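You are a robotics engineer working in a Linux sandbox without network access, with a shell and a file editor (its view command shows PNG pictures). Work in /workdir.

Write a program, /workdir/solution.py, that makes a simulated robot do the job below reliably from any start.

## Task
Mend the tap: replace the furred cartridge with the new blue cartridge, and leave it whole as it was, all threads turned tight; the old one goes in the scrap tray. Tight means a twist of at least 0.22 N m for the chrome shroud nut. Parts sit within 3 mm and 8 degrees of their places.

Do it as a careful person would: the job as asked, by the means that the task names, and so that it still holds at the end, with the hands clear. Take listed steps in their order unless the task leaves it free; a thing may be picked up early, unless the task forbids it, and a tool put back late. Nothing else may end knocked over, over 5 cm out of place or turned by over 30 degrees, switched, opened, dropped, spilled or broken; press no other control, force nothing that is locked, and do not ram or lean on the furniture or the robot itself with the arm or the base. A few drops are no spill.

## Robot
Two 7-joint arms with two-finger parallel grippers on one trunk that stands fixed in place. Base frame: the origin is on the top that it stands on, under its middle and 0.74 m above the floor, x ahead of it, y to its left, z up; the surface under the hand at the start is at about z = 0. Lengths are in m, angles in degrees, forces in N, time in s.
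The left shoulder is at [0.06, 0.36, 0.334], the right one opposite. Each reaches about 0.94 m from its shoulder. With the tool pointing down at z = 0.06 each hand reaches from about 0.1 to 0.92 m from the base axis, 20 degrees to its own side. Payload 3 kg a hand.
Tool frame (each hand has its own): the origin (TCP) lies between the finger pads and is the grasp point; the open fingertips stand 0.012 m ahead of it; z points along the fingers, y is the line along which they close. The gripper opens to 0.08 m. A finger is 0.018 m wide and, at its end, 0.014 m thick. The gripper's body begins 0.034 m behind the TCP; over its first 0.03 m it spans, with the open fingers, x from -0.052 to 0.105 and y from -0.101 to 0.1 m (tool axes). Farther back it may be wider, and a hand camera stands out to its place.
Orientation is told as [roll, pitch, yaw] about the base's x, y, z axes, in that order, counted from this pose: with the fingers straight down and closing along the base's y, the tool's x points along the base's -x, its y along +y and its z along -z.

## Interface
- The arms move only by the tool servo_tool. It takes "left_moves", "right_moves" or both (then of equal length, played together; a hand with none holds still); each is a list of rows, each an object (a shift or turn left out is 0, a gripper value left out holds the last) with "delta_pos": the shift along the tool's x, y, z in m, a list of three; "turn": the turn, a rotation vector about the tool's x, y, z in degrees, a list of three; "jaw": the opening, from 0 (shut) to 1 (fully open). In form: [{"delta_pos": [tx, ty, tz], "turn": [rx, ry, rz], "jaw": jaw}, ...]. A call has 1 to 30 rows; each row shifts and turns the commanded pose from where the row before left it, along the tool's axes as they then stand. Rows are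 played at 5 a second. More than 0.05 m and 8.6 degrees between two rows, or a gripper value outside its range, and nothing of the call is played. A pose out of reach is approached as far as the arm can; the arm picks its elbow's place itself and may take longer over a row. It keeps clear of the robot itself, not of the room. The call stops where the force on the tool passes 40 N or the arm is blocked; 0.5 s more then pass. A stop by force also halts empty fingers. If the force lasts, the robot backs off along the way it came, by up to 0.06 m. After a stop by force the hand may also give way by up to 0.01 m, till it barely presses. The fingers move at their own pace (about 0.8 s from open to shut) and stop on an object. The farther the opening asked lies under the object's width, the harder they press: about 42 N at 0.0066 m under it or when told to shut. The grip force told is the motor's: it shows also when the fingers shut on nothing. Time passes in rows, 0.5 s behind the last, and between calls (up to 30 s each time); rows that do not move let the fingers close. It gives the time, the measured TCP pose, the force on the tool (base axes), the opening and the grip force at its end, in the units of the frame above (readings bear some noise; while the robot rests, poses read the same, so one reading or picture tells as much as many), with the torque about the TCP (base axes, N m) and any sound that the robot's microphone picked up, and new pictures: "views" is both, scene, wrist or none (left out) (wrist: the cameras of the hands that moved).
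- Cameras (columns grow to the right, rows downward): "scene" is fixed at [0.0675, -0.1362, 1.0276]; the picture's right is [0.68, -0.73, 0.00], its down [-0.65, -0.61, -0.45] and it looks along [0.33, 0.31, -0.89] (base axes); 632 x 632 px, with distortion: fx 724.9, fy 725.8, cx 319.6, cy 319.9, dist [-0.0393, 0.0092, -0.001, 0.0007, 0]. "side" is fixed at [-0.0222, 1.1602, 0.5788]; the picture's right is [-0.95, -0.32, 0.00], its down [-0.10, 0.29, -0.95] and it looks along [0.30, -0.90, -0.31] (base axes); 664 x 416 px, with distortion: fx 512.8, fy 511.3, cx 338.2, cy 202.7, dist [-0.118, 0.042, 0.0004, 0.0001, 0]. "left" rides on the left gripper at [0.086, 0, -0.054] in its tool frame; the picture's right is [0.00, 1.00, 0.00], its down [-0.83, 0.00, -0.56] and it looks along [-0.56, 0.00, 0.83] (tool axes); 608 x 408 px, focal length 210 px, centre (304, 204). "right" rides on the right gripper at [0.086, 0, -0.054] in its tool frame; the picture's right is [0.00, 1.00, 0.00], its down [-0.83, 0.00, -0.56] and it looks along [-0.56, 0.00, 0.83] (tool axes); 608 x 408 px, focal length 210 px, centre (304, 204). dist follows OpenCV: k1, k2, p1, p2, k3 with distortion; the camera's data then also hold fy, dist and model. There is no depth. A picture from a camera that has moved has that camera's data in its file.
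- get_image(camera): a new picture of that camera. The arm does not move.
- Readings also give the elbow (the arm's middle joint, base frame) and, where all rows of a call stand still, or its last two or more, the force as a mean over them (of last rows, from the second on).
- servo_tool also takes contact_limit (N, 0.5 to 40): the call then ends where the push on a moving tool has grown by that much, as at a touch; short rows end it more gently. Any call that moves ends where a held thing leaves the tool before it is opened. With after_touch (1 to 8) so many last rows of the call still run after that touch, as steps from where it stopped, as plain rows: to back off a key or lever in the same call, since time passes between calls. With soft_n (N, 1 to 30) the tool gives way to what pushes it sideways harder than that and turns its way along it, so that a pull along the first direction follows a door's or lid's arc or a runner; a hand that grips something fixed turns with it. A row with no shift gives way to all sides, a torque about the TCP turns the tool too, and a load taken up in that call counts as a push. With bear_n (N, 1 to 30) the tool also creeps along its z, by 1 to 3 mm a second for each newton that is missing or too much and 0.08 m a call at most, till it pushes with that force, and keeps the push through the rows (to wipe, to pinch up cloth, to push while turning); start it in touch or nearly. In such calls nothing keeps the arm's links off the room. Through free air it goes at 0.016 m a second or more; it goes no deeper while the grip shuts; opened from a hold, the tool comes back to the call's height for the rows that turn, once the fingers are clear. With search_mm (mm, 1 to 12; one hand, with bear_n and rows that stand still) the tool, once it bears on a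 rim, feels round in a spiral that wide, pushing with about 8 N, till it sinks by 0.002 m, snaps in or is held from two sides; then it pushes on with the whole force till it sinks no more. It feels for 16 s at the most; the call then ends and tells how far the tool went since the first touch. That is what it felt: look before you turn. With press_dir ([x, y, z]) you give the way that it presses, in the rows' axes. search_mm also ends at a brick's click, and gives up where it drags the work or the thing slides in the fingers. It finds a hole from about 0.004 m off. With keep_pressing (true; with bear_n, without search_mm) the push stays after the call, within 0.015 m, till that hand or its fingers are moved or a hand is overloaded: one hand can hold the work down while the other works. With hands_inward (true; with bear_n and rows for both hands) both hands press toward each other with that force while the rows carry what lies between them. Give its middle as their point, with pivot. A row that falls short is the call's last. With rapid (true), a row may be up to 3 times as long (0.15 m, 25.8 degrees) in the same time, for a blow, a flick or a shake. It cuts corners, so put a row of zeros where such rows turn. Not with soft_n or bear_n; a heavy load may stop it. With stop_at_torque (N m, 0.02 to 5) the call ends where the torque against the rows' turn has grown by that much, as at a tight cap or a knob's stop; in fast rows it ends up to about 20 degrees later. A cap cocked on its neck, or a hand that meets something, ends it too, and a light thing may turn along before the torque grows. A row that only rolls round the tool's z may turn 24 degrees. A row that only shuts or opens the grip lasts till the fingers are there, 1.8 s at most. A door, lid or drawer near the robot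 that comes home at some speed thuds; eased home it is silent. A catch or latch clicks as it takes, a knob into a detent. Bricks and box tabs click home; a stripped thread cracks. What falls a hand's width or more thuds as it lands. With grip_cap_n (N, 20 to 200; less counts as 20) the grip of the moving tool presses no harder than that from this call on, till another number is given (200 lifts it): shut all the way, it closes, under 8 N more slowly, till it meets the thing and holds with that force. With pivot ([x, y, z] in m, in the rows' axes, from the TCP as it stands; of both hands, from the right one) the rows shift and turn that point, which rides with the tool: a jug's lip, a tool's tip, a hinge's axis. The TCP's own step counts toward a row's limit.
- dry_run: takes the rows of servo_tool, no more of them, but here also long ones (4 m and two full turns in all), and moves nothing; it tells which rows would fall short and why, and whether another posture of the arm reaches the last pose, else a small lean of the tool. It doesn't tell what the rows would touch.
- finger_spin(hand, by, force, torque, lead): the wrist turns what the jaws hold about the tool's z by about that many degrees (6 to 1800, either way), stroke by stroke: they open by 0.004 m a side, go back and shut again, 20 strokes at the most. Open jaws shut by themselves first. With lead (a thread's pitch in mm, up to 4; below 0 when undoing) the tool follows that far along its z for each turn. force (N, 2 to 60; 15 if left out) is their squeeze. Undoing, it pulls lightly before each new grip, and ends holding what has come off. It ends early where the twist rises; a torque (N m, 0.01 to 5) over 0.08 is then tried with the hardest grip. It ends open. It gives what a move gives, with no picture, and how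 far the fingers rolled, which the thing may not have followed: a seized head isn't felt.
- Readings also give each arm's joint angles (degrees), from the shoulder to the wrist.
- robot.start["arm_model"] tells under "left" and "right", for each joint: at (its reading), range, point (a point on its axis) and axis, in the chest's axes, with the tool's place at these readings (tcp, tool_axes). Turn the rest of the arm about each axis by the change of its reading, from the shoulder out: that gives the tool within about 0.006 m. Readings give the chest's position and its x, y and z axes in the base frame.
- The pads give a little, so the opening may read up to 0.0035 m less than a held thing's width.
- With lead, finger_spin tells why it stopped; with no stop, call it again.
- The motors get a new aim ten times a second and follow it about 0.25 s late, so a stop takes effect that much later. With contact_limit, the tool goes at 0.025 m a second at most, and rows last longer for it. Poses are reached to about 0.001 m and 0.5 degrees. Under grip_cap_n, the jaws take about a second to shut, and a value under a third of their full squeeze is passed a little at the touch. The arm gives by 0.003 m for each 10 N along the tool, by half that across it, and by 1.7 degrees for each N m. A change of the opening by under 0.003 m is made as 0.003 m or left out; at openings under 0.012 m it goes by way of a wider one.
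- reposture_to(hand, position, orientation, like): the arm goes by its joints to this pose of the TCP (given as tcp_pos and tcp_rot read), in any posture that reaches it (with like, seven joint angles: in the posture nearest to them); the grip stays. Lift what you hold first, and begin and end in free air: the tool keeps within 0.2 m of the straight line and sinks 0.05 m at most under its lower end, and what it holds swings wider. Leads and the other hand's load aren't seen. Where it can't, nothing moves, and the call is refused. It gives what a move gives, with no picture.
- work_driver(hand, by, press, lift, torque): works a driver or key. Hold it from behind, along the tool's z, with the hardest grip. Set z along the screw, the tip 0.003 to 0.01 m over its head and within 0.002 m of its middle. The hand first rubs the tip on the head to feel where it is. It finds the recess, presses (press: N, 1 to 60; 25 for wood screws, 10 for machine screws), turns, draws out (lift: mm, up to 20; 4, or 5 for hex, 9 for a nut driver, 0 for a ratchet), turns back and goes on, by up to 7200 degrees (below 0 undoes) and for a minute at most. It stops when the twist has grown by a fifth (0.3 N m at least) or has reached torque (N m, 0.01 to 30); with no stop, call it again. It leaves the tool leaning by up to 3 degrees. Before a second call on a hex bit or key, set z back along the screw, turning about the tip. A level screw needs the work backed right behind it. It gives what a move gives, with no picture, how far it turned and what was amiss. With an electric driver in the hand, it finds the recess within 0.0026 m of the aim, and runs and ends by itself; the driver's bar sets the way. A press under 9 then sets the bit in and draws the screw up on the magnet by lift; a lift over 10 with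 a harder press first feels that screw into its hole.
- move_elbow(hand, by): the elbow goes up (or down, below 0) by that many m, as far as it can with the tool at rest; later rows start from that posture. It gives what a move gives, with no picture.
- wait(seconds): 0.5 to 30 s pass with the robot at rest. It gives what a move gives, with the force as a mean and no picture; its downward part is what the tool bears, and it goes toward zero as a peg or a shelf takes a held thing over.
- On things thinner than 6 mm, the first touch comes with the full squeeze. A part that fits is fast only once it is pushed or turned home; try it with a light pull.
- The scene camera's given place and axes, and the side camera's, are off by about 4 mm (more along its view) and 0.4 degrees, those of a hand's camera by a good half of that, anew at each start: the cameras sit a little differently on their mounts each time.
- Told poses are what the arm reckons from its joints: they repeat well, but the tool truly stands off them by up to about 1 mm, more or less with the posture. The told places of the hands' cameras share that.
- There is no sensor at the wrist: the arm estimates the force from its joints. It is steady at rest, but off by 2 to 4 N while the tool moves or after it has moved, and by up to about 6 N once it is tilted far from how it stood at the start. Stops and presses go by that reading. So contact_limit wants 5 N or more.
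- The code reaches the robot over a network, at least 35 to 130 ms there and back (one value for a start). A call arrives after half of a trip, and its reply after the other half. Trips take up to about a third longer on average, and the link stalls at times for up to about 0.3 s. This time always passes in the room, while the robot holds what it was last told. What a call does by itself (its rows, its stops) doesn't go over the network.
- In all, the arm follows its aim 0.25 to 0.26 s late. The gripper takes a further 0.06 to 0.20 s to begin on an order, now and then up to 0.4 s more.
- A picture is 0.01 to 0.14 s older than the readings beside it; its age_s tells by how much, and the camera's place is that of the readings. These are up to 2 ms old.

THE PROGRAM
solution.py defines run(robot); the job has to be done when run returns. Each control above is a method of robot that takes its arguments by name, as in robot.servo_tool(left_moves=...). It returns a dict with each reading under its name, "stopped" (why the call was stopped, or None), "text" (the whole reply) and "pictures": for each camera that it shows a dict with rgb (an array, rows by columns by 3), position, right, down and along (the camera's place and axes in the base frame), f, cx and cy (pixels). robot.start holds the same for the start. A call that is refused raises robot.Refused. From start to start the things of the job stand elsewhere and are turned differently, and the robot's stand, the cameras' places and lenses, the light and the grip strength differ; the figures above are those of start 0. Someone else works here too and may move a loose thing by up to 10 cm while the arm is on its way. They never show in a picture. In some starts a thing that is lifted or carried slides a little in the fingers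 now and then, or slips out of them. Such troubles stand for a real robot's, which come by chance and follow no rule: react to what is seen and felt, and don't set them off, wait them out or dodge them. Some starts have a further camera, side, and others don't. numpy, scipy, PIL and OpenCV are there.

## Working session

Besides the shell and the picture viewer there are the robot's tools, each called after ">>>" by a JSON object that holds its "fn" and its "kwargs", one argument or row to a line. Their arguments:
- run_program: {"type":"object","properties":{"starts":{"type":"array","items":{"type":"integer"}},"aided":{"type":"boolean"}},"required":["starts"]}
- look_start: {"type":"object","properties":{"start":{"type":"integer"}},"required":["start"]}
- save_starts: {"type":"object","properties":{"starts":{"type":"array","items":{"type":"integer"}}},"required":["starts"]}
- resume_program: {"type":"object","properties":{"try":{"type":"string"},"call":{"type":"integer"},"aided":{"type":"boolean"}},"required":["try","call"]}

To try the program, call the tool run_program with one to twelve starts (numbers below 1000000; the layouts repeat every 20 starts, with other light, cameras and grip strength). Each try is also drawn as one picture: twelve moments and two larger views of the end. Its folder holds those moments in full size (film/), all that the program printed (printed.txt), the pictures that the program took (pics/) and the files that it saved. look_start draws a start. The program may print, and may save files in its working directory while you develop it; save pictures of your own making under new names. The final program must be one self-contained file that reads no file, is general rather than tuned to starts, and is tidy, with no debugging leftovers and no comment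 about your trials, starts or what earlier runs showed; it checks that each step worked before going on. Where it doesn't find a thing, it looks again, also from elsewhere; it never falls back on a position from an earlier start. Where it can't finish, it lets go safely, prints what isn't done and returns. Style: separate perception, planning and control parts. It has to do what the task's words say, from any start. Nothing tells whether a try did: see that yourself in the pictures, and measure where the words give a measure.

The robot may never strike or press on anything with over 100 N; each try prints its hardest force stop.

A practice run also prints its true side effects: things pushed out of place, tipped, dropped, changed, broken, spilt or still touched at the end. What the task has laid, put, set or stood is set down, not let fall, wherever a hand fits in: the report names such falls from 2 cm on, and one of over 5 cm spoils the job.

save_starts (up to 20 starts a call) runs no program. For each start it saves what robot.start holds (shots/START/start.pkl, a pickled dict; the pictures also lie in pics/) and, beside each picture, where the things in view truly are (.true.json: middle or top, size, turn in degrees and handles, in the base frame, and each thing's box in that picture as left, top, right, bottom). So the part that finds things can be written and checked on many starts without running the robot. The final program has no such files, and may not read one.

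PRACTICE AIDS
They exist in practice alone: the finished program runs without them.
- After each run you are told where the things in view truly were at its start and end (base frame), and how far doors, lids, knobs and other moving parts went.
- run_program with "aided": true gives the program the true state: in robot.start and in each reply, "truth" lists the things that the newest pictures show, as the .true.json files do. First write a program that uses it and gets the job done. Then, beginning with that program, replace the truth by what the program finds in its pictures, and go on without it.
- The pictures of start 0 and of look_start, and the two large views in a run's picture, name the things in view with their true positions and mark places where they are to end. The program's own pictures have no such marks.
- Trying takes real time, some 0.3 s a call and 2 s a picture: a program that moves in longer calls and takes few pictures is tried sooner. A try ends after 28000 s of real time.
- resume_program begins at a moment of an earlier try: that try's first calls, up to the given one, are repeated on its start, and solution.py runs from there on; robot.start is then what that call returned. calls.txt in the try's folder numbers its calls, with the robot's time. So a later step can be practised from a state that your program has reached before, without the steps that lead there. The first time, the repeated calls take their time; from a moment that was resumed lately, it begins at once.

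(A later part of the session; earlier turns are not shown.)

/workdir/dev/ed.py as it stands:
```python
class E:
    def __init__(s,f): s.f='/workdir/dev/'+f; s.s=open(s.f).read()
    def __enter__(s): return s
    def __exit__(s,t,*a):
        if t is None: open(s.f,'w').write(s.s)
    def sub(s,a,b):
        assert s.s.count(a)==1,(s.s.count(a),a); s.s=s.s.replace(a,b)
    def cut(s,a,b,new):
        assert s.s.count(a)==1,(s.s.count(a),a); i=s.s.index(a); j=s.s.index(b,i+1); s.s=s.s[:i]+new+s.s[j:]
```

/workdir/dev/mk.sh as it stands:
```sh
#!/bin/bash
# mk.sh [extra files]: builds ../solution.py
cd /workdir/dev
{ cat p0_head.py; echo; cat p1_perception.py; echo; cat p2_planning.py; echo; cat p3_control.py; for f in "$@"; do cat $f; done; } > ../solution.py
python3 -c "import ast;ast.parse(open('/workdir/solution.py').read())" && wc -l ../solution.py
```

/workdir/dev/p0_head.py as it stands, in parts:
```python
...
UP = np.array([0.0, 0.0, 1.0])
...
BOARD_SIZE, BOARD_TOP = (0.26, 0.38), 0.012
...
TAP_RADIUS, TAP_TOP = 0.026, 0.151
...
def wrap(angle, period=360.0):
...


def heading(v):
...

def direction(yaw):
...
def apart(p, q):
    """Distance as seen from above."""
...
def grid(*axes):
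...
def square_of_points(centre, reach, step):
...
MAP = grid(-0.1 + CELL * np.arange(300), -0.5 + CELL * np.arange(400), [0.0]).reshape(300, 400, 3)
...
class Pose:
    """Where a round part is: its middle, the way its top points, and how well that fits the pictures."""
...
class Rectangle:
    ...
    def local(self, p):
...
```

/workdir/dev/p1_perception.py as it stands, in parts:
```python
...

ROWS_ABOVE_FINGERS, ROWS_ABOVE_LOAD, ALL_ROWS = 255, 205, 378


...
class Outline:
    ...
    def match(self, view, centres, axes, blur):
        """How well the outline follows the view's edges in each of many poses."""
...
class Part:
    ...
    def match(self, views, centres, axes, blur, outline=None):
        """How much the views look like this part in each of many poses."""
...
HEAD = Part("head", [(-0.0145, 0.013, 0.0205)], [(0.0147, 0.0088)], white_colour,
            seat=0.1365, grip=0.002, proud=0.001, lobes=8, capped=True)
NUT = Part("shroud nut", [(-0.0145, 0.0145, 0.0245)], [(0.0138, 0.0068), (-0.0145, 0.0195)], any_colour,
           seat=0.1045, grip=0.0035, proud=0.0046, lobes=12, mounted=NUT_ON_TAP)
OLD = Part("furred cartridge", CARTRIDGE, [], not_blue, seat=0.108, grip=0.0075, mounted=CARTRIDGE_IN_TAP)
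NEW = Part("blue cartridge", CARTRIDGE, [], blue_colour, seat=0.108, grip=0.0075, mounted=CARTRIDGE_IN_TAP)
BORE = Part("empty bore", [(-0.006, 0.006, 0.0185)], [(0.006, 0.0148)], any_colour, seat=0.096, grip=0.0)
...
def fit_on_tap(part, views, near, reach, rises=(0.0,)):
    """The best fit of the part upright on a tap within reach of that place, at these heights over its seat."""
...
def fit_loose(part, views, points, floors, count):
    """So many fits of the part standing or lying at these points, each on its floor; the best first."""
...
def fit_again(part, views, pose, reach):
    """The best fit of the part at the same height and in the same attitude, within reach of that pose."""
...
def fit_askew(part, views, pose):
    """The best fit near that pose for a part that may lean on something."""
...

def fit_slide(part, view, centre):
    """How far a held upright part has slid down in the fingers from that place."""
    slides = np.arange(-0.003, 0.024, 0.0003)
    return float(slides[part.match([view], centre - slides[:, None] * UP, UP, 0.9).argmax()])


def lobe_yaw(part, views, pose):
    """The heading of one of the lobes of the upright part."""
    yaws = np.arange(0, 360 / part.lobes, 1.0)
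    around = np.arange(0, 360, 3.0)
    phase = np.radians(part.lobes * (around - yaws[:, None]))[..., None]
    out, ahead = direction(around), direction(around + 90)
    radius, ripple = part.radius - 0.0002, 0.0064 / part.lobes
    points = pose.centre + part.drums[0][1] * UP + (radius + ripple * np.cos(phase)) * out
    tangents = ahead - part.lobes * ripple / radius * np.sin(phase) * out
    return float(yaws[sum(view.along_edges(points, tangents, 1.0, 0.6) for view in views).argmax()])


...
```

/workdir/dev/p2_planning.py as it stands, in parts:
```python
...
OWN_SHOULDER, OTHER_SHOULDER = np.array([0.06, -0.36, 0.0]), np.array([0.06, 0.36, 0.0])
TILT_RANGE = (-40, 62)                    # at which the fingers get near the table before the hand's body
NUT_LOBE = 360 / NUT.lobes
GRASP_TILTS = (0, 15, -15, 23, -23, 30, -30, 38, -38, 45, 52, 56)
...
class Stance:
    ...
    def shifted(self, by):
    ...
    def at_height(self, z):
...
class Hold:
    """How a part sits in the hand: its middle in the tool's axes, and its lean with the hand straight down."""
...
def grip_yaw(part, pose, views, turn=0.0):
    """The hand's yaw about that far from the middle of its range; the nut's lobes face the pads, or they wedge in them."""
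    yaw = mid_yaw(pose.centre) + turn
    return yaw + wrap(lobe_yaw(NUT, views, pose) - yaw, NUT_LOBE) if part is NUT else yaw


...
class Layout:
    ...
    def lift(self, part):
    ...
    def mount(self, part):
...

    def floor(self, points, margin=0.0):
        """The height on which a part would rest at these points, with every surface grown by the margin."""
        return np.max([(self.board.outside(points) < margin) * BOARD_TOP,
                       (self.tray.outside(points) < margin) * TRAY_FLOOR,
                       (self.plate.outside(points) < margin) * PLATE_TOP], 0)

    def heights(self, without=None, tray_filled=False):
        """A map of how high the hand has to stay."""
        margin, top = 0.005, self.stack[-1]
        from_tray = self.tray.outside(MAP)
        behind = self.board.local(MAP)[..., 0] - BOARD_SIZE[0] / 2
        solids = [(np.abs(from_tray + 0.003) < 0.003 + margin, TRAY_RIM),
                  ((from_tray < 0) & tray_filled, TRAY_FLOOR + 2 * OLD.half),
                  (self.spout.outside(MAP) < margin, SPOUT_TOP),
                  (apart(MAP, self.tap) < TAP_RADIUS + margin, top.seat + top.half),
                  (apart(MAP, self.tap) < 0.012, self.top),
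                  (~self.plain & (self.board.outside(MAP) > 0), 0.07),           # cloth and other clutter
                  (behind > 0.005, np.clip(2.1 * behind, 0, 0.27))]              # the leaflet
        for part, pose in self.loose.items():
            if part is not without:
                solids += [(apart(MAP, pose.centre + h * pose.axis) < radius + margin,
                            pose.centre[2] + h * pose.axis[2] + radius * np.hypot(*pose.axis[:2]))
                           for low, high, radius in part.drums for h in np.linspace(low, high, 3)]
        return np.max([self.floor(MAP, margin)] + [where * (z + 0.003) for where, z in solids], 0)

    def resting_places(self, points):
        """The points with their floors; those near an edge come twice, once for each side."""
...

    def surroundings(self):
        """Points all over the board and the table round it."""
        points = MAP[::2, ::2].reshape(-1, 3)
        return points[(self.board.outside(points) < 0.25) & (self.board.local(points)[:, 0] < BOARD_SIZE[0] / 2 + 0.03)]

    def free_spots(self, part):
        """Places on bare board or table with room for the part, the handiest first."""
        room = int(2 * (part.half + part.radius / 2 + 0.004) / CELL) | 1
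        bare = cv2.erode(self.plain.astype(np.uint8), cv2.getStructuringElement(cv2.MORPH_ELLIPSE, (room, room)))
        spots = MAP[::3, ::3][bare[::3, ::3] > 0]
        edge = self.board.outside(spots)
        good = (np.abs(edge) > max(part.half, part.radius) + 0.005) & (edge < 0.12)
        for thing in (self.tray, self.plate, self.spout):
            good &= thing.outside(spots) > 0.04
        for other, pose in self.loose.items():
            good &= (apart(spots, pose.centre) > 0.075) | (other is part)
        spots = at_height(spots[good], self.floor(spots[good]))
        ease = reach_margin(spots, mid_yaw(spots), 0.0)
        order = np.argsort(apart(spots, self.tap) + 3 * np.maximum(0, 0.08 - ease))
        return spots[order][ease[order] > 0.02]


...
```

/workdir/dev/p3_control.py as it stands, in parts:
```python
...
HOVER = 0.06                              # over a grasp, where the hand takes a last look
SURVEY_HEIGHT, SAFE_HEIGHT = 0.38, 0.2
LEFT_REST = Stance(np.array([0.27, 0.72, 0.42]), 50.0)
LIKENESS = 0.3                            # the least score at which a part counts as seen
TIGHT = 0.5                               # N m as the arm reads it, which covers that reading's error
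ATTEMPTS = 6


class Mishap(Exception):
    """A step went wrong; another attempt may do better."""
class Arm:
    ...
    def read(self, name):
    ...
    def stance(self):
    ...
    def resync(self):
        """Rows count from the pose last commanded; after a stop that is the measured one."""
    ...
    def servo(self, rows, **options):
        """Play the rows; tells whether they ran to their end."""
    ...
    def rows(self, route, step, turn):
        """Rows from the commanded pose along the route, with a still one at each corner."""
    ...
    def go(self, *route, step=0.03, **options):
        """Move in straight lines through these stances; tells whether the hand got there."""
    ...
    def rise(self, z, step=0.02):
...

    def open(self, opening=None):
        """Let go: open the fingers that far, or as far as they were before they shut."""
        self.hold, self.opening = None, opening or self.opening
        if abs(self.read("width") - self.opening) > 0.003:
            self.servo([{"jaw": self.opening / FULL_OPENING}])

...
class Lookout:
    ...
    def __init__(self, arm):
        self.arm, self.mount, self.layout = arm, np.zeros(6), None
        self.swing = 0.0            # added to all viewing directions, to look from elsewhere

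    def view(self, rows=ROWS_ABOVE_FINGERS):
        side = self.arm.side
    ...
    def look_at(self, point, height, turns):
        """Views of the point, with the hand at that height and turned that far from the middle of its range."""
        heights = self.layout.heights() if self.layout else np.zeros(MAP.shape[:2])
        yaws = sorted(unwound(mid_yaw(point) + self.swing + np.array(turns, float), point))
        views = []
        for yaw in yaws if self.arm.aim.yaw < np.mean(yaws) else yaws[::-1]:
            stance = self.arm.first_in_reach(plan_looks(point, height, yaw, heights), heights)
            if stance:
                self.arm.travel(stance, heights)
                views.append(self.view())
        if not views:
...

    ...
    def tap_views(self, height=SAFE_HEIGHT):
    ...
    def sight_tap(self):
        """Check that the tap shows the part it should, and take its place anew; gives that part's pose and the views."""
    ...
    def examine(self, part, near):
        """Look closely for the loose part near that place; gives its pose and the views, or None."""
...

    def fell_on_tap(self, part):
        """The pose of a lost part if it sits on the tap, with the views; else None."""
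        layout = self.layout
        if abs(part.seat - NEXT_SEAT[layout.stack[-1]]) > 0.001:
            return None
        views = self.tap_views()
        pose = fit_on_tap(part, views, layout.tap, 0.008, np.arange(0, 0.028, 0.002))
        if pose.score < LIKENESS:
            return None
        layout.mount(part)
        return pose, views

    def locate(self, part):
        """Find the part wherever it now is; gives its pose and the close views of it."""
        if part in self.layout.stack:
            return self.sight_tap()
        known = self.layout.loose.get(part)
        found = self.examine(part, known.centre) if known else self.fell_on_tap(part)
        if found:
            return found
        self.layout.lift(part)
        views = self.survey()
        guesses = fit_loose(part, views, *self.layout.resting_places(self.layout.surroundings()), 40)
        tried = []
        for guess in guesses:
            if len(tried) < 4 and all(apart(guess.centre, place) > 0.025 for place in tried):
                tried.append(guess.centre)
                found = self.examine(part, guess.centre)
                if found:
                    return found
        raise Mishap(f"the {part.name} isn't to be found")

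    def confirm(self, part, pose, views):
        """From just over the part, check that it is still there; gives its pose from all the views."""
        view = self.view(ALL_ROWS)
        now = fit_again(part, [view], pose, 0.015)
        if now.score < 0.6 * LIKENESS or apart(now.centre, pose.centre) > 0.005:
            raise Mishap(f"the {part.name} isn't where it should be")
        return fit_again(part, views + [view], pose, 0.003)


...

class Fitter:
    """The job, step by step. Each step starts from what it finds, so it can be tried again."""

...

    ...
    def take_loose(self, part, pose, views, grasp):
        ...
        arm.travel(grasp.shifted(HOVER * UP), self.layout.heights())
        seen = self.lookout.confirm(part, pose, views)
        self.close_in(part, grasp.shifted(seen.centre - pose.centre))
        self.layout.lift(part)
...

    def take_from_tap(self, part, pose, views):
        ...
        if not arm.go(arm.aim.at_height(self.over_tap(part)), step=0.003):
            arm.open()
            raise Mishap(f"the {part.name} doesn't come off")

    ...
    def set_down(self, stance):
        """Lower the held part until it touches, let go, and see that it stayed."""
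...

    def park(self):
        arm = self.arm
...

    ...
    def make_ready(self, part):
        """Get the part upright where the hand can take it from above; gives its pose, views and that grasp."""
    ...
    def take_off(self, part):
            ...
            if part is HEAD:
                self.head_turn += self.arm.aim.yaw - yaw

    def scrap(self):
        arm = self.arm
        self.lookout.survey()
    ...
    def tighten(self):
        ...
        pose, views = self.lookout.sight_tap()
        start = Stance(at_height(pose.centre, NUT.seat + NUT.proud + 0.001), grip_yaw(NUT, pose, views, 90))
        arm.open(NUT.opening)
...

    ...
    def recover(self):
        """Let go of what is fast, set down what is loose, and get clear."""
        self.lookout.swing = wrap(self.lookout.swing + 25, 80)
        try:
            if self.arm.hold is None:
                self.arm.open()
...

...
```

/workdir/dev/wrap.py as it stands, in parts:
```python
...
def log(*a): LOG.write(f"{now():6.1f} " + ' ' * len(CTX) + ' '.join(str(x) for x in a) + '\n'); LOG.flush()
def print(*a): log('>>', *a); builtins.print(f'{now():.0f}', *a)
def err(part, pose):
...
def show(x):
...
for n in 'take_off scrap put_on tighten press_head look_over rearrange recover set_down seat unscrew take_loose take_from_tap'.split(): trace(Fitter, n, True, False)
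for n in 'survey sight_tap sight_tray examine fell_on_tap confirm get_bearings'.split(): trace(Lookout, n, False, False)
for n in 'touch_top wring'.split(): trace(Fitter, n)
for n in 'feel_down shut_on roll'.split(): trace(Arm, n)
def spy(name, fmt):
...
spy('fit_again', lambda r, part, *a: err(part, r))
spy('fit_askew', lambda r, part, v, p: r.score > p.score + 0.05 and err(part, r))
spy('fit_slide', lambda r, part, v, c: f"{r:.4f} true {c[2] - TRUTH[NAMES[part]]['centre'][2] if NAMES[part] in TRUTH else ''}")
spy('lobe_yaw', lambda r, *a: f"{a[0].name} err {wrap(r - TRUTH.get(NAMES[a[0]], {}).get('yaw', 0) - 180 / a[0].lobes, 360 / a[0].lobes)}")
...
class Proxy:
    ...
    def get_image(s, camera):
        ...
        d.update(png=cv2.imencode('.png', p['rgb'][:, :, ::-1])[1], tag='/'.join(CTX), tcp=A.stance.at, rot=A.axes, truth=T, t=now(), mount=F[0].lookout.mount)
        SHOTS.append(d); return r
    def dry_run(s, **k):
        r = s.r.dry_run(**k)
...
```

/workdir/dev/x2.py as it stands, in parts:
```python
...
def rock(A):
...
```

View /workdir/v/a.png

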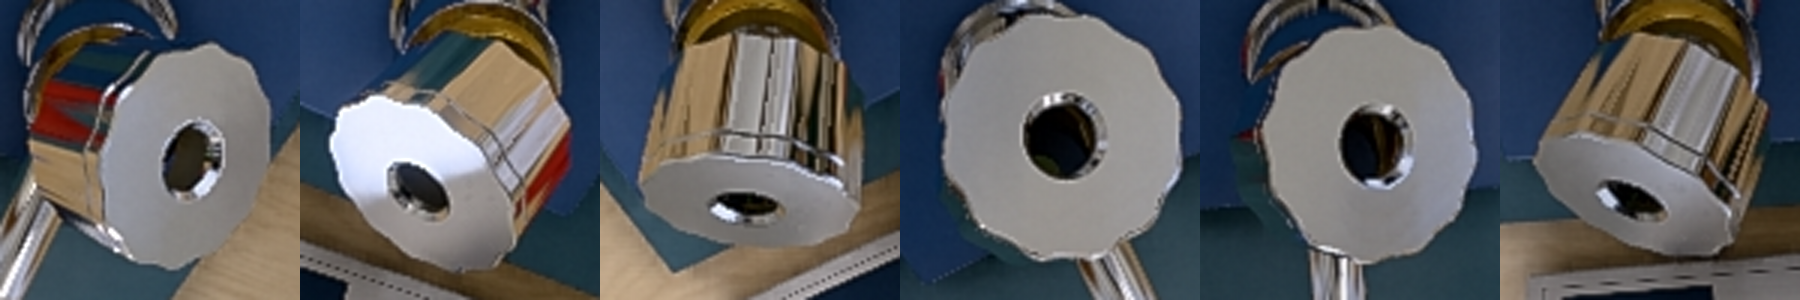

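```bash
cd /workdir/dev; cat > /tmp/e.py <<'X'
from ed import E
with E('p1_perception.py') as e:
    e.sub('seat=0.1045, grip=0.0035,','seat=0.1045, grip=0.0075,')
    e.sub('''def fit_slide(''','''def fit_perched(part, views, near):
    """The best fit of a part that is caught in any attitude on something near that place."""
    points = near + grid(*[np.arange(-0.02, 0.021, 0.004)] * 3)
    axes = [Rotation.from_euler("YZ", [lean, yaw], degrees=True).apply(UP)[:] for lean in range(0, 181, 18)
            for yaw in np.linspace(0, 360, 1 + int(19 * np.sin(np.radians(lean))), endpoint=False)]
    scores = np.array([part.match(views, points, axis, 1.5, part.sketch) for axis in axes])
    guesses = [Pose(points[scores[i].argmax()], axes[i]) for i in np.argsort(-scores.max(1))[:6]]
    return max((fit_askew(part, views, guess) for guess in guesses), key=lambda fit: fit.score)


def fit_slide('''.replace('Rotation.from_euler("YZ", [lean, yaw], degrees=True).apply(UP)[:]','Rotation.from_euler("yz", [lean, yaw], degrees=True).apply(UP)'))
    e.sub('''def lobe_yaw(''','''def find_again(part, views, pose):
    """The part's exact pose, if the last of the views shows it at about that pose; else None."""
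    now = fit_again(part, views[-1:], pose, 0.015)
    if now.score < 0.6 * LIKENESS or apart(now.centre, pose.centre) > 0.005:
        return None
    return fit_again(part, views, pose, 0.003)


def lobe_yaw(''')
    e.sub('''ROWS_ABOVE_FINGERS, ROWS_ABOVE_LOAD, ALL_ROWS = 255, 205, 378
''','''ROWS_ABOVE_FINGERS, ALL_ROWS = 255, 378
LIKENESS = 0.3                            # the least score at which a part counts as seen
''')
with E('p2_planning.py') as e:
    e.sub('''        behind = self.board.local(MAP)[..., 0] - BOARD_SIZE[0] / 2
''','''        behind = self.behind(MAP) - max([0.0] + [self.behind(pose.centre) + 0.012 for pose in self.loose.values()])
''')
    e.sub('''# the leaflet''','''# the leaflet, behind all the parts''')
    e.sub('''    def floor(self''','''    def behind(self, points):
        """How far the points lie beyond the board's far edge."""
        return self.board.local(points)[..., 0] - BOARD_SIZE[0] / 2

    def floor(self''')
    e.cut('''    def surroundings(self):''','''    def free_spots''','''    def hiding_places(self, centre):
        """The resting places round that centre which no known thing takes up."""
        points = square_of_points(at_height(centre, 0.0), SEARCH_REACH, 0.005)
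        free = (self.behind(points) < 0.04) & (apart(points, self.tap) > TAP_RADIUS + 0.008)
        for part, pose in self.loose.items():
            free &= apart(points, pose.centre) > part.radius + 0.008
        return self.resting_places(points[free])

    def search_centres(self, first):
        """That place, then others that cover the board and the table round it, the nearest first."""
        steps = grid([-0.16, 0.05], [-0.23, 0.0, 0.23]) @ direction(self.board.yaw + np.array([0.0, 90.0]))
        return [first] + sorted(self.board.centre + steps, key=lambda centre: apart(centre, first))

''')
    e.sub('''NUT_LOBE = ''','''SEARCH_REACH = 0.13
NUT_LOBE = ''')
    e.sub("; the nut's lobes face the pads, or they wedge in them.", "; for the nut, with two of its lobes facing the pads.")
with E('p3_control.py') as e:
    e.sub('''LIKENESS = 0.3                            # the least score at which a part counts as seen
''','')
    e.sub('''    def open(self, opening=None):''','''    def rock(self, touch):
        """Press lightly down from that stance, and tip the hand to and fro."""
        for tip in (0, 9, -9, 0):
            self.go(replace(touch.shifted(-0.005 * UP), tilt=touch.tilt + tip), step=0.004)

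    def straighten(self):
        """The elbow drifts aside as the hand goes to and fro; bring it back on top, high over everything."""
        if self.hold is None and abs(self.read("joint angles")[2]) > 40:
            self.rise(SURVEY_HEIGHT, step=0.04)
            bearing = heading(self.aim.at - OWN_SHOULDER)
            self.reply = self.robot.reposture_to(
                hand=self.side, position=self.read("tcp_pos").tolist(), orientation=self.read("tcp_rot").tolist(),
                like=[float(angle) for angle in (bearing, 0, 0, 120, 0, 55, bearing - self.aim.yaw)])
            self.resync()

    def open(self, opening=None):''')
    e.sub('''        self.swing = 0.0            # added to all viewing directions, to look from elsewhere
''','''        self.swing = 0.0            # added to all viewing directions, to look from elsewhere
        self.mishap_at = None       # where the hand was when something last went wrong
''')
    e.sub('''        views = []
        for yaw in yaws if''','''        views = []
        self.arm.straighten()
        for yaw in yaws if''')
    e.cut('''    def fell_on_tap(self, part):''','''class Fitter''','''    def fell_on_tap(self, part):
        """The pose of a lost part if it sits on the tap, in its place or askew, with the views; else None."""
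        layout, views = self.layout, self.tap_views()
        pose = fit_perched(part, views, at_height(layout.tap, layout.stack[-1].shoulder + 0.02))
        if pose.lean > 12 and pose.score > LIKENESS + 0.05:
            layout.lay(part, pose)
            return pose, views
        if part in GOES_ON[layout.stack[-1]]:
            pose = fit_on_tap(part, views, layout.tap, 0.008, np.arange(0, 0.028, 0.002))
            if pose.score > LIKENESS:
                layout.mount(part)
                return pose, views
        return None

    def search(self, part, centre):
        """Look round that centre for the part, and closely at the likeliest places; gives its pose and views, or None."""
        views = self.look_at(at_height(centre, BOARD_TOP), SAFE_HEIGHT, (-120, 0, 120))
        tried = []
        for guess in fit_loose(part, views, *self.layout.hiding_places(centre), 16):
            if len(tried) < 2 and guess.score > 0.6 * LIKENESS and all(apart(guess.centre, p) > 0.025 for p in tried):
                tried.append(guess.centre)
                found = self.examine(part, guess.centre)
                if found:
                    return found
        return None

    def locate(self, part):
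        """Find the part wherever it now is; gives its pose and the close views of it."""
        layout = self.layout
        if part in layout.stack:
            return self.sight_tap()
        known, found = layout.loose.get(part), None
        last_place = known.centre if known else layout.board.centre if self.mishap_at is None else self.mishap_at
        if known and apart(known.centre, layout.tap) > TAP_RADIUS:
            found = self.examine(part, known.centre)
        if not found:
            layout.lift(part)
            found = apart(last_place, layout.tap) < 0.08 and self.fell_on_tap(part)
        for centre in layout.search_centres(last_place):
            found = found or self.search(part, centre)
        found = found or self.fell_on_tap(part)
        if not found:
            raise Mishap(f"the {part.name} isn't to be found")
        return found

    def clings(self, hold, view):
        """Whether the view shows the part that was let go hanging on one of the open fingers."""
        pose = hold.pose(self.arm.stance)
        aside = (self.arm.opening / 2 - hold.part.radius) * self.arm.axes[:, 1]
        return max(fit_again(hold.part, [view], replace(pose, centre=pose.centre + side * aside), 0.002).score
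                   for side in (-1, 1)) > LIKENESS


''')
    e.sub('''ATTEMPTS = 6
''','''ATTEMPTS = 6
GOES_ON = {BORE: (OLD, NEW), OLD: (NUT,), NEW: (NUT,), NUT: (HEAD,), HEAD: ()}
''')
    e.sub('''        seen = self.lookout.confirm(part, pose, views)
''','''        seen = find_again(part, views + [self.lookout.view(ALL_ROWS)], pose)
        if seen is None:
            raise Mishap(f"the {part.name} isn't where it was")
''')
    e.cut('''        arm.open()
        self.layout.lay(hold.part, hold.pose(stance))''','''    def park''','''        pose, touch = hold.pose(stance), arm.aim
        hold = replace(hold, offset=(pose.centre - touch.at) @ touch.axes)
        arm.open()
        self.layout.lay(hold.part, pose)
        for _ in range(4):
            arm.rise(stance.at[2] + HOVER)
            view = self.lookout.view(ALL_ROWS)
            if find_again(hold.part, [view], pose):
                return
            if not self.lookout.clings(hold, view):
                break
            arm.rock(touch)
        raise Mishap(f"the {hold.part.name} didn't stay where it was set down")

''')
    e.sub('NUT.seat + NUT.proud + 0.001)','NUT.seat + NUT.proud + 0.006)')
    e.sub('''                self.head_turn += self.arm.aim.yaw - yaw
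''','''                self.head_turn += self.arm.aim.yaw - yaw
        elif self.make_ready(part)[2] is None:
            raise Mishap(f"the {part.name} is back on the tap")
''')
    e.sub('''        self.lookout.swing = wrap(self.lookout.swing + 25, 80)
''','''        self.lookout.swing = wrap(self.lookout.swing + 25, 80)
        self.lookout.mishap_at = self.arm.stance.at
''')
with E('wrap.py') as e:
    e.sub("'survey sight_tap sight_tray examine fell_on_tap confirm get_bearings'","'survey sight_tap sight_tray examine fell_on_tap search clings get_bearings'")
    e.sub("'feel_down shut_on roll'","'feel_down shut_on roll rock'")
    e.sub("spy('fit_slide'","spy('fit_perched', lambda r, part, *a: err(part, r))\nspy('fit_slide'")
    e.sub("lambda r, part, v, p: r.score > p.score + 0.05 and","lambda r, part, v, p: 0 < p.score < r.score - 0.05 and")
    e.sub("    def dry_run(s, **k):","""    def reposture_to(s, **k):
        q = F[0].arm.read('joint angles'); r = s.r.reposture_to(**k); log('reposture', q, '->', np.array(r['right_joint angles']), r['stopped']); return r
    def dry_run(s, **k):""")
    e.sub("""        SHOTS.append(d); return r""","""        d['q'] = A.read('joint angles'); SHOTS.append(d); return r""")
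X
PYTHONPATH=. python3 /tmp/e.py
cat > drop.py <<'E'
HAZARD, MOST = 0.03, 1
def inject(f):
    A = f.arm; rng = np.random.default_rng(int(abs(A.robot.start['right_tcp_pos'][0]) * 1e4 + np.asarray(A.robot.start['pictures']['right']['rgb']).sum() % 1000))
    count = {}; servo = A.servo
    def lossy(rows, **k):
        key = A.hold and (A.hold.part.name, CTX[0])
        if key and count.get(key, 0) < MOST and not k:
            for i, row in enumerate(rows[:27]):
                if row and rng.random() < HAZARD:
                    count[key] = count.get(key, 0) + 1
                    hold, A.hold = A.hold, None
                    servo(rows[:i] + [dict(row, jaw=min(1, (2 * hold.part.radius + 0.01) / 0.08))] + rows[i + 1:i + 2])
                    log('DROP', key, show(A.stance)); servo([{}] * 3)
                    A.resync(); raise Mishap(f'INJECTED drop of the {hold.part.name}')
        return servo(rows, **k)
    A.servo = lossy
E
cat > x4.py <<'E'
def run(robot):
    F[0]=f=Fitter(Proxy(robot)); A=f.arm
    class L:
        def lay(s,*a): pass
        def heights(s): return np.zeros(MAP.shape[:2])
    f.lookout.layout=L(); A.opening=NUT.opening; A.hold=Hold(NUT,0.0035*UP,0.0); st=A.aim.at_height(0.018)
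    A.travel=lambda *a: A.go(a[0])
    f.set_down(st); print('ok')
E
./mk.sh wrap.py x4.py
```

```text
1491 ../solution.py
```

>>> {"fn": "resume_program", "kwargs": {
  "try": "027_start3",
  "call": 128,
  "aided": true
}}

```text
start 3: the program crashed; ended at 235 s after 5 calls; force stops 0; side effects: tp nut is still touched; picture: runs/033_start3/film.png
truly, at the start (base frame, m): blue cartridge middle [0.234, 0.164, 0.042], turned 159.0 degrees; chrome shroud nut middle [0.385, -0.03, 0.104], turned -90.0 degrees; white tap head middle [0.385, -0.03, 0.137], turned -90.0 degrees; scrap top [0.415, 0.175, 0.016], turned -90.0 degrees; pillar tap leaflet middle [0.608, 0.023, 0.133], turned -88.0 degrees; scrap tray middle [0.415, 0.175, 0.023], turned -90.0 degrees; east sash window middle [1.015, -0.05, 0.552], slid to 0.0 (shut 0.0, open 0.45); yellow t-shirt middle [0.437, -0.295, 0.022], its own corners (two of the hem, then the upper outer ends) [[0.386, -0.318, 0.003], [0.441, -0.289, 0.002], [0.469, -0.357, 0.001], [0.393, -0.18, 0.002]], the middle of its top edge [0.482, -0.26, 0.002], 22% lying open; pillar tap body middle [0.357, -0.03, 0.057], turned -90.0 degrees
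truly, at the end (base frame, m): blue cartridge middle [0.234, 0.164, 0.042], turned 159.0 degrees; chrome shroud nut middle [0.186, 0.085, 0.073], turned 123.0 degrees; white tap head middle [0.306, 0.094, 0.027], turned 180.0 degrees; furred cartridge middle [0.385, -0.03, 0.108], turned -90.0 degrees; scrap top [0.415, 0.175, 0.016], turned -90.0 degrees; tap parts board middle [0.355, 0.065, 0.006], turned -90.0 degrees; pillar tap body middle [0.357, -0.03, 0.057], turned -90.0 degrees; scrap tray middle [0.415, 0.175, 0.023], turned -90.0 degrees; gold coffee capsule middle [0.24, 0.26, -0.168], turned -90.0 degrees; mini purple jam jar middle [0.325, 0.265, -0.161], turned -90.0 degrees; shortbread packet middle [0.41, 0.26, -0.145], turned -90.0 degrees; tray goods board middle [0.365, -0.125, -0.179], turned -90.0 degrees; pillar tap leaflet middle [0.608, 0.023, 0.133], turned -88.0 degrees; black hub nut middle [0.23, 0.09, -0.34], turned -90.0 degrees; orange capacitor middle [0.23, 0.155, -0.333], turned -90.0 degrees; green tea carton middle [0.49, 0.265, -0.151], turned -90.0 degrees
truly, parts that move: east sash window slides from 0 (shut) to 450 (open) mm: 0 at the start, 0 to 0 on the way, 0 at the end
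Traceback (most recent call last):
  File "solution.py", line 1491, in run
    f.set_down(st); print('ok')
    ~~~~~~~~~~^^^^
  File "solution.py", line 1420, in g
    try: r = f(self, *a, **k)
             ~^^^^^^^^^^^^^^^
  File "solution.py", line 1140, in set_down
    raise Mishap(f"the {hold.part.name} didn't stay where it was set down")
<run_path>.Mishap: the shroud nut didn't stay where it was set down
```

```bash
cd /workdir/runs; cut -c1-170 033_start3/log.txt
```

```text
 228.4 set_down(<[188.1  76.5  18. ] y199 t-0>)
 232.3  feel_down(0.0180,0.0140) -> True <[188.5  76.3  19. ] y199 t-0> w 48.2 F [1.2 0.5 0.8] Tz -0.02
 234.7  fit_again set_down shroud nut at [188.9  83.5  14.5] lean 0 score 0.08 err [  2.9  -1.5 -58.5] tilt 1 
 234.7   fit_again clings shroud nut at [181.9  86.4  73.1] lean 0 score 0.30 err [-4.1  1.4  0.1] tilt 1 
 234.7   fit_again clings shroud nut at [187.7  68.1  73.1] lean 0 score 0.09 err [  1.7 -16.9   0.1] tilt 1 
```

```bash
cd /workdir/dev; cat > /tmp/e.py <<'X'
from ed import E
with E('p3_control.py') as e:
    e.sub("for side in (-1, 1)) > LIKENESS","for side in (-1, 1)) > 0.6 * LIKENESS")
X
PYTHONPATH=. python3 /tmp/e.py; ./mk.sh wrap.py x4.py
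```

```text
1491 ../solution.py
```

>>> {"fn": "resume_program", "kwargs": {
  "try": "027_start3",
  "call": 128,
  "aided": true
}}

```text
start 3: the program crashed; ended at 244 s after 11 calls; force stops 0; side effects: none; picture: runs/034_start3/film.png
truly, at the start (base frame, m): blue cartridge middle [0.234, 0.164, 0.042], turned 159.0 degrees; chrome shroud nut middle [0.385, -0.03, 0.104], turned -90.0 degrees; white tap head middle [0.385, -0.03, 0.137], turned -90.0 degrees; scrap top [0.415, 0.175, 0.016], turned -90.0 degrees; pillar tap leaflet middle [0.608, 0.023, 0.133], turned -88.0 degrees; scrap tray middle [0.415, 0.175, 0.023], turned -90.0 degrees; east sash window middle [1.015, -0.05, 0.552], slid to 0.0 (shut 0.0, open 0.45); yellow t-shirt middle [0.437, -0.295, 0.022], its own corners (two of the hem, then the upper outer ends) [[0.386, -0.318, 0.003], [0.441, -0.289, 0.002], [0.469, -0.357, 0.001], [0.393, -0.18, 0.002]], the middle of its top edge [0.482, -0.26, 0.002], 22% lying open; pillar tap body middle [0.357, -0.03, 0.057], turned -90.0 degrees
truly, at the end (base frame, m): blue cartridge middle [0.234, 0.164, 0.042], turned 159.0 degrees; chrome shroud nut middle [0.187, 0.082, 0.015], turned 125.0 degrees; white tap head middle [0.306, 0.094, 0.027], turned 180.0 degrees; furred cartridge middle [0.385, -0.03, 0.108], turned -90.0 degrees; scrap top [0.415, 0.175, 0.016], turned -90.0 degrees; tap parts board middle [0.355, 0.065, 0.006], turned -90.0 degrees; pillar tap body middle [0.357, -0.03, 0.057], turned -90.0 degrees; scrap tray middle [0.415, 0.175, 0.023], turned -90.0 degrees; gold coffee capsule middle [0.24, 0.26, -0.168], turned -90.0 degrees; mini purple jam jar middle [0.325, 0.265, -0.161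], turned -90.0 degrees; shortbread packet middle [0.41, 0.26, -0.145], turned -90.0 degrees; tray goods board middle [0.365, -0.125, -0.179], turned -90.0 degrees; pillar tap leaflet middle [0.608, 0.023, 0.133], turned -88.0 degrees; black hub nut middle [0.23, 0.09, -0.34], turned -90.0 degrees; orange capacitor middle [0.23, 0.155, -0.333], turned -90.0 degrees; brass spacer middle [0.23, 0.025, -0.343], turned -90.0 degrees
truly, parts that move: east sash window slides from 0 (shut) to 450 (open) mm: 0 at the start, 0 to 0 on the way, 0 at the end
Traceback (most recent call last):
  File "solution.py", line 1491, in run
    f.set_down(st); print('ok')
    ~~~~~~~~~~^^^^
  File "solution.py", line 1420, in g
    try: r = f(self, *a, **k)
             ~^^^^^^^^^^^^^^^
  File "solution.py", line 1140, in set_down
    raise Mishap(f"the {hold.part.name} didn't stay where it was set down")
<run_path>.Mishap: the shroud nut didn't stay where it was set down
```

```bash
cd /workdir/runs; cut -c1-170 034_start3/log.txt; cd ../dev; ./mk.sh wrap.py drop.py
```

```text
 228.4 set_down(<[188.1  76.5  18. ] y199 t-0>)
 232.3  feel_down(0.0180,0.0140) -> True <[188.5  76.3  19. ] y199 t-0> w 48.2 F [1.2 0.5 0.8] Tz -0.02
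 234.7  fit_again set_down shroud nut at [188.9  83.5  14.5] lean 0 score 0.08 err [  2.9  -1.5 -58.5] tilt 1 
 234.7   fit_again clings shroud nut at [181.9  86.4  73.1] lean 0 score 0.30 err [-4.1  1.4  0.1] tilt 1 
 234.7   fit_again clings shroud nut at [187.7  68.1  73.1] lean 0 score 0.09 err [  1.7 -16.9   0.1] tilt 1 
 242.6  rock(<[188.5  76.3  19. ] y199 t-0>) -> . <[187.9  78.   18.3] y199 t-0> w 67.5 F [-2.1  3.  19.8] Tz -0.04
 244.2  fit_again set_down shroud nut at [185.9  83.6  14.5] lean 0 score 0.39 err [-1.1  1.6 -0.5] tilt 0 
 244.2   fit_again clings shroud nut at [185.9  81.   67.6] lean 0 score 0.06 err [-1.1 -1.  52.6] tilt 0 
 244.2   fit_again clings shroud nut at [184.9  65.   68. ] lean 0 score 0.04 err [ -2.1 -17.   53. ] tilt 0 
1499 ../solution.py
```

>>> {"fn": "run_program", "kwargs": {
  "starts": [11,13,14,16],
  "aided": true
}}

```text
start 11: the program ran to its end; ended at 1006 s after 542 calls; force stops 0; side effects: none; picture: runs/035_start11/film.png
truly, at the start (base frame, m): blue cartridge middle [0.173, 0.065, 0.014], turned -91.0 degrees; chrome shroud nut middle [0.385, -0.03, 0.104], turned -90.0 degrees; white tap head middle [0.385, -0.03, 0.137], turned -90.0 degrees; scrap top [0.351, 0.149, 0.016], turned -178.0 degrees; pillar tap leaflet middle [0.604, 0.076, 0.133], turned -90.0 degrees; yellow t-shirt middle [0.437, -0.295, 0.022], its own corners (two of the hem, then the upper outer ends) [[0.386, -0.318, 0.003], [0.441, -0.289, 0.002], [0.469, -0.357, 0.001], [0.393, -0.18, 0.002]], the middle of its top edge [0.482, -0.26, 0.002], 22% lying open; scrap tray middle [0.351, 0.149, 0.023], turned -178.0 degrees; tap parts board middle [0.355, 0.065, 0.006], turned -90.0 degrees; pillar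 tap body middle [0.357, -0.03, 0.057], turned -90.0 degrees
truly, at the end (base frame, m): blue cartridge middle [0.385, -0.029, 0.108], turned -4.0 degrees; chrome shroud nut middle [0.385, -0.03, 0.104], turned -7.0 degrees; white tap head middle [0.385, -0.03, 0.137], turned -90.0 degrees; furred cartridge middle [0.351, 0.151, 0.046], turned -74.0 degrees; scrap top [0.351, 0.149, 0.016], turned -178.0 degrees; scrap tray middle [0.351, 0.149, 0.023], turned -178.0 degrees; tap parts board middle [0.355, 0.065, 0.006], turned -90.0 degrees; pillar tap body middle [0.357, -0.03, 0.057], turned -89.0 degrees; pillar tap leaflet middle [0.604, 0.076, 0.133], turned -90.0 degrees
318 Trying again: INJECTED drop of the shroud nut.
426 Trying again: INJECTED drop of the furred cartridge.
512 Trying again: INJECTED drop of the blue cartridge.
1006 The tap is mended.

start 13: the program ran to its end; ended at 1329 s after 774 calls; force stops 0; side effects: none; picture: runs/035_start13/film.png
truly, at the start (base frame, m): blue cartridge middle [0.238, 0.058, 0.042], turned -165.0 degrees; chrome shroud nut middle [0.385, -0.03, 0.104], turned -90.0 degrees; white tap head middle [0.385, -0.03, 0.137], turned -90.0 degrees; scrap top [0.415, 0.175, 0.016], turned -90.0 degrees; pillar tap leaflet middle [0.613, 0.068, 0.133], turned -89.0 degrees; yellow t-shirt middle [0.437, -0.295, 0.022], its own corners (two of the hem, then the upper outer ends) [[0.386, -0.318, 0.003], [0.441, -0.289, 0.002], [0.469, -0.357, 0.001], [0.393, -0.18, 0.002]], the middle of its top edge [0.482, -0.26, 0.002], 22% lying open; pillar tap body middle [0.357, -0.03, 0.057], turned -90.0 degrees; scrap tray middle [0.415, 0.175, 0.023], turned -90.0 degrees
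truly, at the end (base frame, m): blue cartridge middle [0.398, 0.417, 0.014], turned -106.0 degrees; chrome shroud nut middle [0.26, 0.129, 0.027], turned 138.0 degrees; white tap head middle [0.197, -0.031, 0.015], turned -167.0 degrees; scrap top [0.415, 0.175, 0.016], turned -90.0 degrees; scrap tray middle [0.415, 0.175, 0.023], turned -90.0 degrees; tap parts board middle [0.355, 0.065, 0.006], turned -90.0 degrees; pillar tap leaflet middle [0.613, 0.068, 0.133], turned -89.0 degrees; pillar tap body middle [0.357, -0.03, 0.057], turned -90.0 degrees
truly, parts that move: east sash window slides from 0 (shut) to 450 (open) mm: 0 at the start, 0 to 0 on the way, 0 at the end
106 Trying again: INJECTED drop of the head.
265 Trying again: INJECTED drop of the shroud nut.
363 Trying again: INJECTED drop of the furred cartridge.
460 Trying again: INJECTED drop of the blue cartridge.
677 Trying again: the blue cartridge doesn't get upright.
861 Trying again: the blue cartridge doesn't get upright.
1054 Trying again: the blue cartridge doesn't get upright.
1246 Trying again: the blue cartridge doesn't get upright.
1325 Trying again: the blue cartridge slipped out of the fingers.
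1328 Not done: put the blue cartridge in; put the shroud nut on; tighten the shroud nut; put the head on; press the head home; look the work over.

start 14: the program ran to its end; ended at 970 s after 484 calls; force stops 0; side effects: tp old was dropped, not set down; picture: runs/035_start14/film.png
truly, at the start (base frame, m): blue cartridge middle [0.258, 0.231, 0.042], turned -99.0 degrees; chrome shroud nut middle [0.385, 0.12, 0.104], turned -90.0 degrees; white tap head middle [0.385, 0.12, 0.137], turned -90.0 degrees; scrap top [0.415, 0.325, 0.016], turned -90.0 degrees; pillar tap leaflet middle [0.61, 0.195, 0.133], turned -93.0 degrees; pillar tap body middle [0.357, 0.12, 0.057], turned -90.0 degrees; yellow t-shirt middle [0.437, -0.145, 0.022], its own corners (two of the hem, then the upper outer ends) [[0.387, -0.168, 0.003], [0.441, -0.139, 0.002], [0.469, -0.207, 0.001], [0.393, -0.03, 0.002]], the middle of its top edge [0.482, -0.11, 0.002], 22% lying open
truly, at the end (base frame, m): 
truly, parts that move: radiator bleed knob turns from 0 (shut) to 180 (open) degrees: -0 at the start, -0 to -0 on the way, -0 at the end
213 Trying again: INJECTED drop of the shroud nut.
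281 Trying again: the shroud nut didn't stay where it was set down.
397 Trying again: INJECTED drop of the furred cartridge.
563 Trying again: INJECTED drop of the shroud nut.
612 Trying again: the shroud nut can't be taken where it is.
705 Trying again: the shroud nut can't be taken where it is.
798 Trying again: the shroud nut can't be taken where it is.
899 Trying again: the shroud nut can't be taken where it is.
  hand=self.side, position=self.read("tcp_pos").tolist(), orientation=self.read("tcp_rot").tolist(),
        ^^^^^^^^^^^^^^^^^^^^^^^^^^^^^^^^^^^^^^^^^^^^^^^^^^^^^^^^^^^^^^^^^^^^^^^^^^^^^^^^^^^^^^^^^^^^^^^^^^
        like=[float(angle) for angle in (bearing, 0, 0, 120, 0, 55, bearing - self.aim.yaw)])
        ^^^^^^^^^^^^^^^^^^^^^^^^^^^^^^^^^^^^^^^^^^^^^^^^^^^^^^^^^^^^^^^^^^^^^^^^^^^^^^^^^^^^^
  File "solution.py", line 1464, in reposture_to
    q = F[0].arm.read('joint angles'); r = s.r.reposture_to(**k); log('reposture', q, '->', np.array(r['right_joint angles']), r['stopped']); return r
                                           ~~~~~~~~~~~~~~~~^^^^^
           ~~~~~~~~~~~~^^
Refused: it found no way there; nothing moved

start 16: the program ran to its end; ended at 737 s after 392 calls; force stops 0; side effects: none; picture: runs/035_start16/film.png
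truly, at the start (base frame, m): blue cartridge middle [0.24, 0.168, 0.042], turned -143.0 degrees; chrome shroud nut middle [0.385, 0.12, 0.104], turned -90.0 degrees; white tap head middle [0.385, 0.12, 0.137], turned -90.0 degrees; scrap top [0.38, 0.292, 0.016], turned -85.0 degrees; pillar tap body middle [0.357, 0.12, 0.057], turned -90.0 degrees; pillar tap leaflet middle [0.608, 0.212, 0.133], turned -88.0 degrees; yellow t-shirt middle [0.437, -0.145, 0.022], its own corners (two of the hem, then the upper outer ends) [[0.386, -0.168, 0.003], [0.441, -0.139, 0.002], [0.469, -0.207, 0.001], [0.393, -0.03, 0.002]], the middle of its top edge [0.482, -0.11, 0.002], 22% lying open; tap parts board middle [0.355, 0.215, 0.006], turned -90.0 degrees; scrap tray middle [0.38, 0.292, 0.023], turned -85.0 degrees
truly, at the end (base frame, m): blue cartridge middle [0.384, 0.119, 0.108], turned -158.0 degrees; chrome shroud nut middle [0.383, 0.119, 0.104], turned 5.0 degrees; white tap head middle [0.383, 0.119, 0.137], turned -89.0 degrees; furred cartridge middle [0.38, 0.293, 0.046], turned -73.0 degrees; scrap top [0.38, 0.292, 0.016], turned -85.0 degrees; scrap tray middle [0.38, 0.292, 0.023], turned -85.0 degrees; tap parts board middle [0.355, 0.215, 0.006], turned -90.0 degrees; pillar tap body middle [0.356, 0.113, 0.057], turned -79.0 degrees; pillar tap leaflet middle [0.608, 0.212, 0.133], turned -88.0 degrees
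211 Trying again: INJECTED drop of the shroud nut.
415 Trying again: INJECTED drop of the shroud nut.
737 The tap is mended.
```

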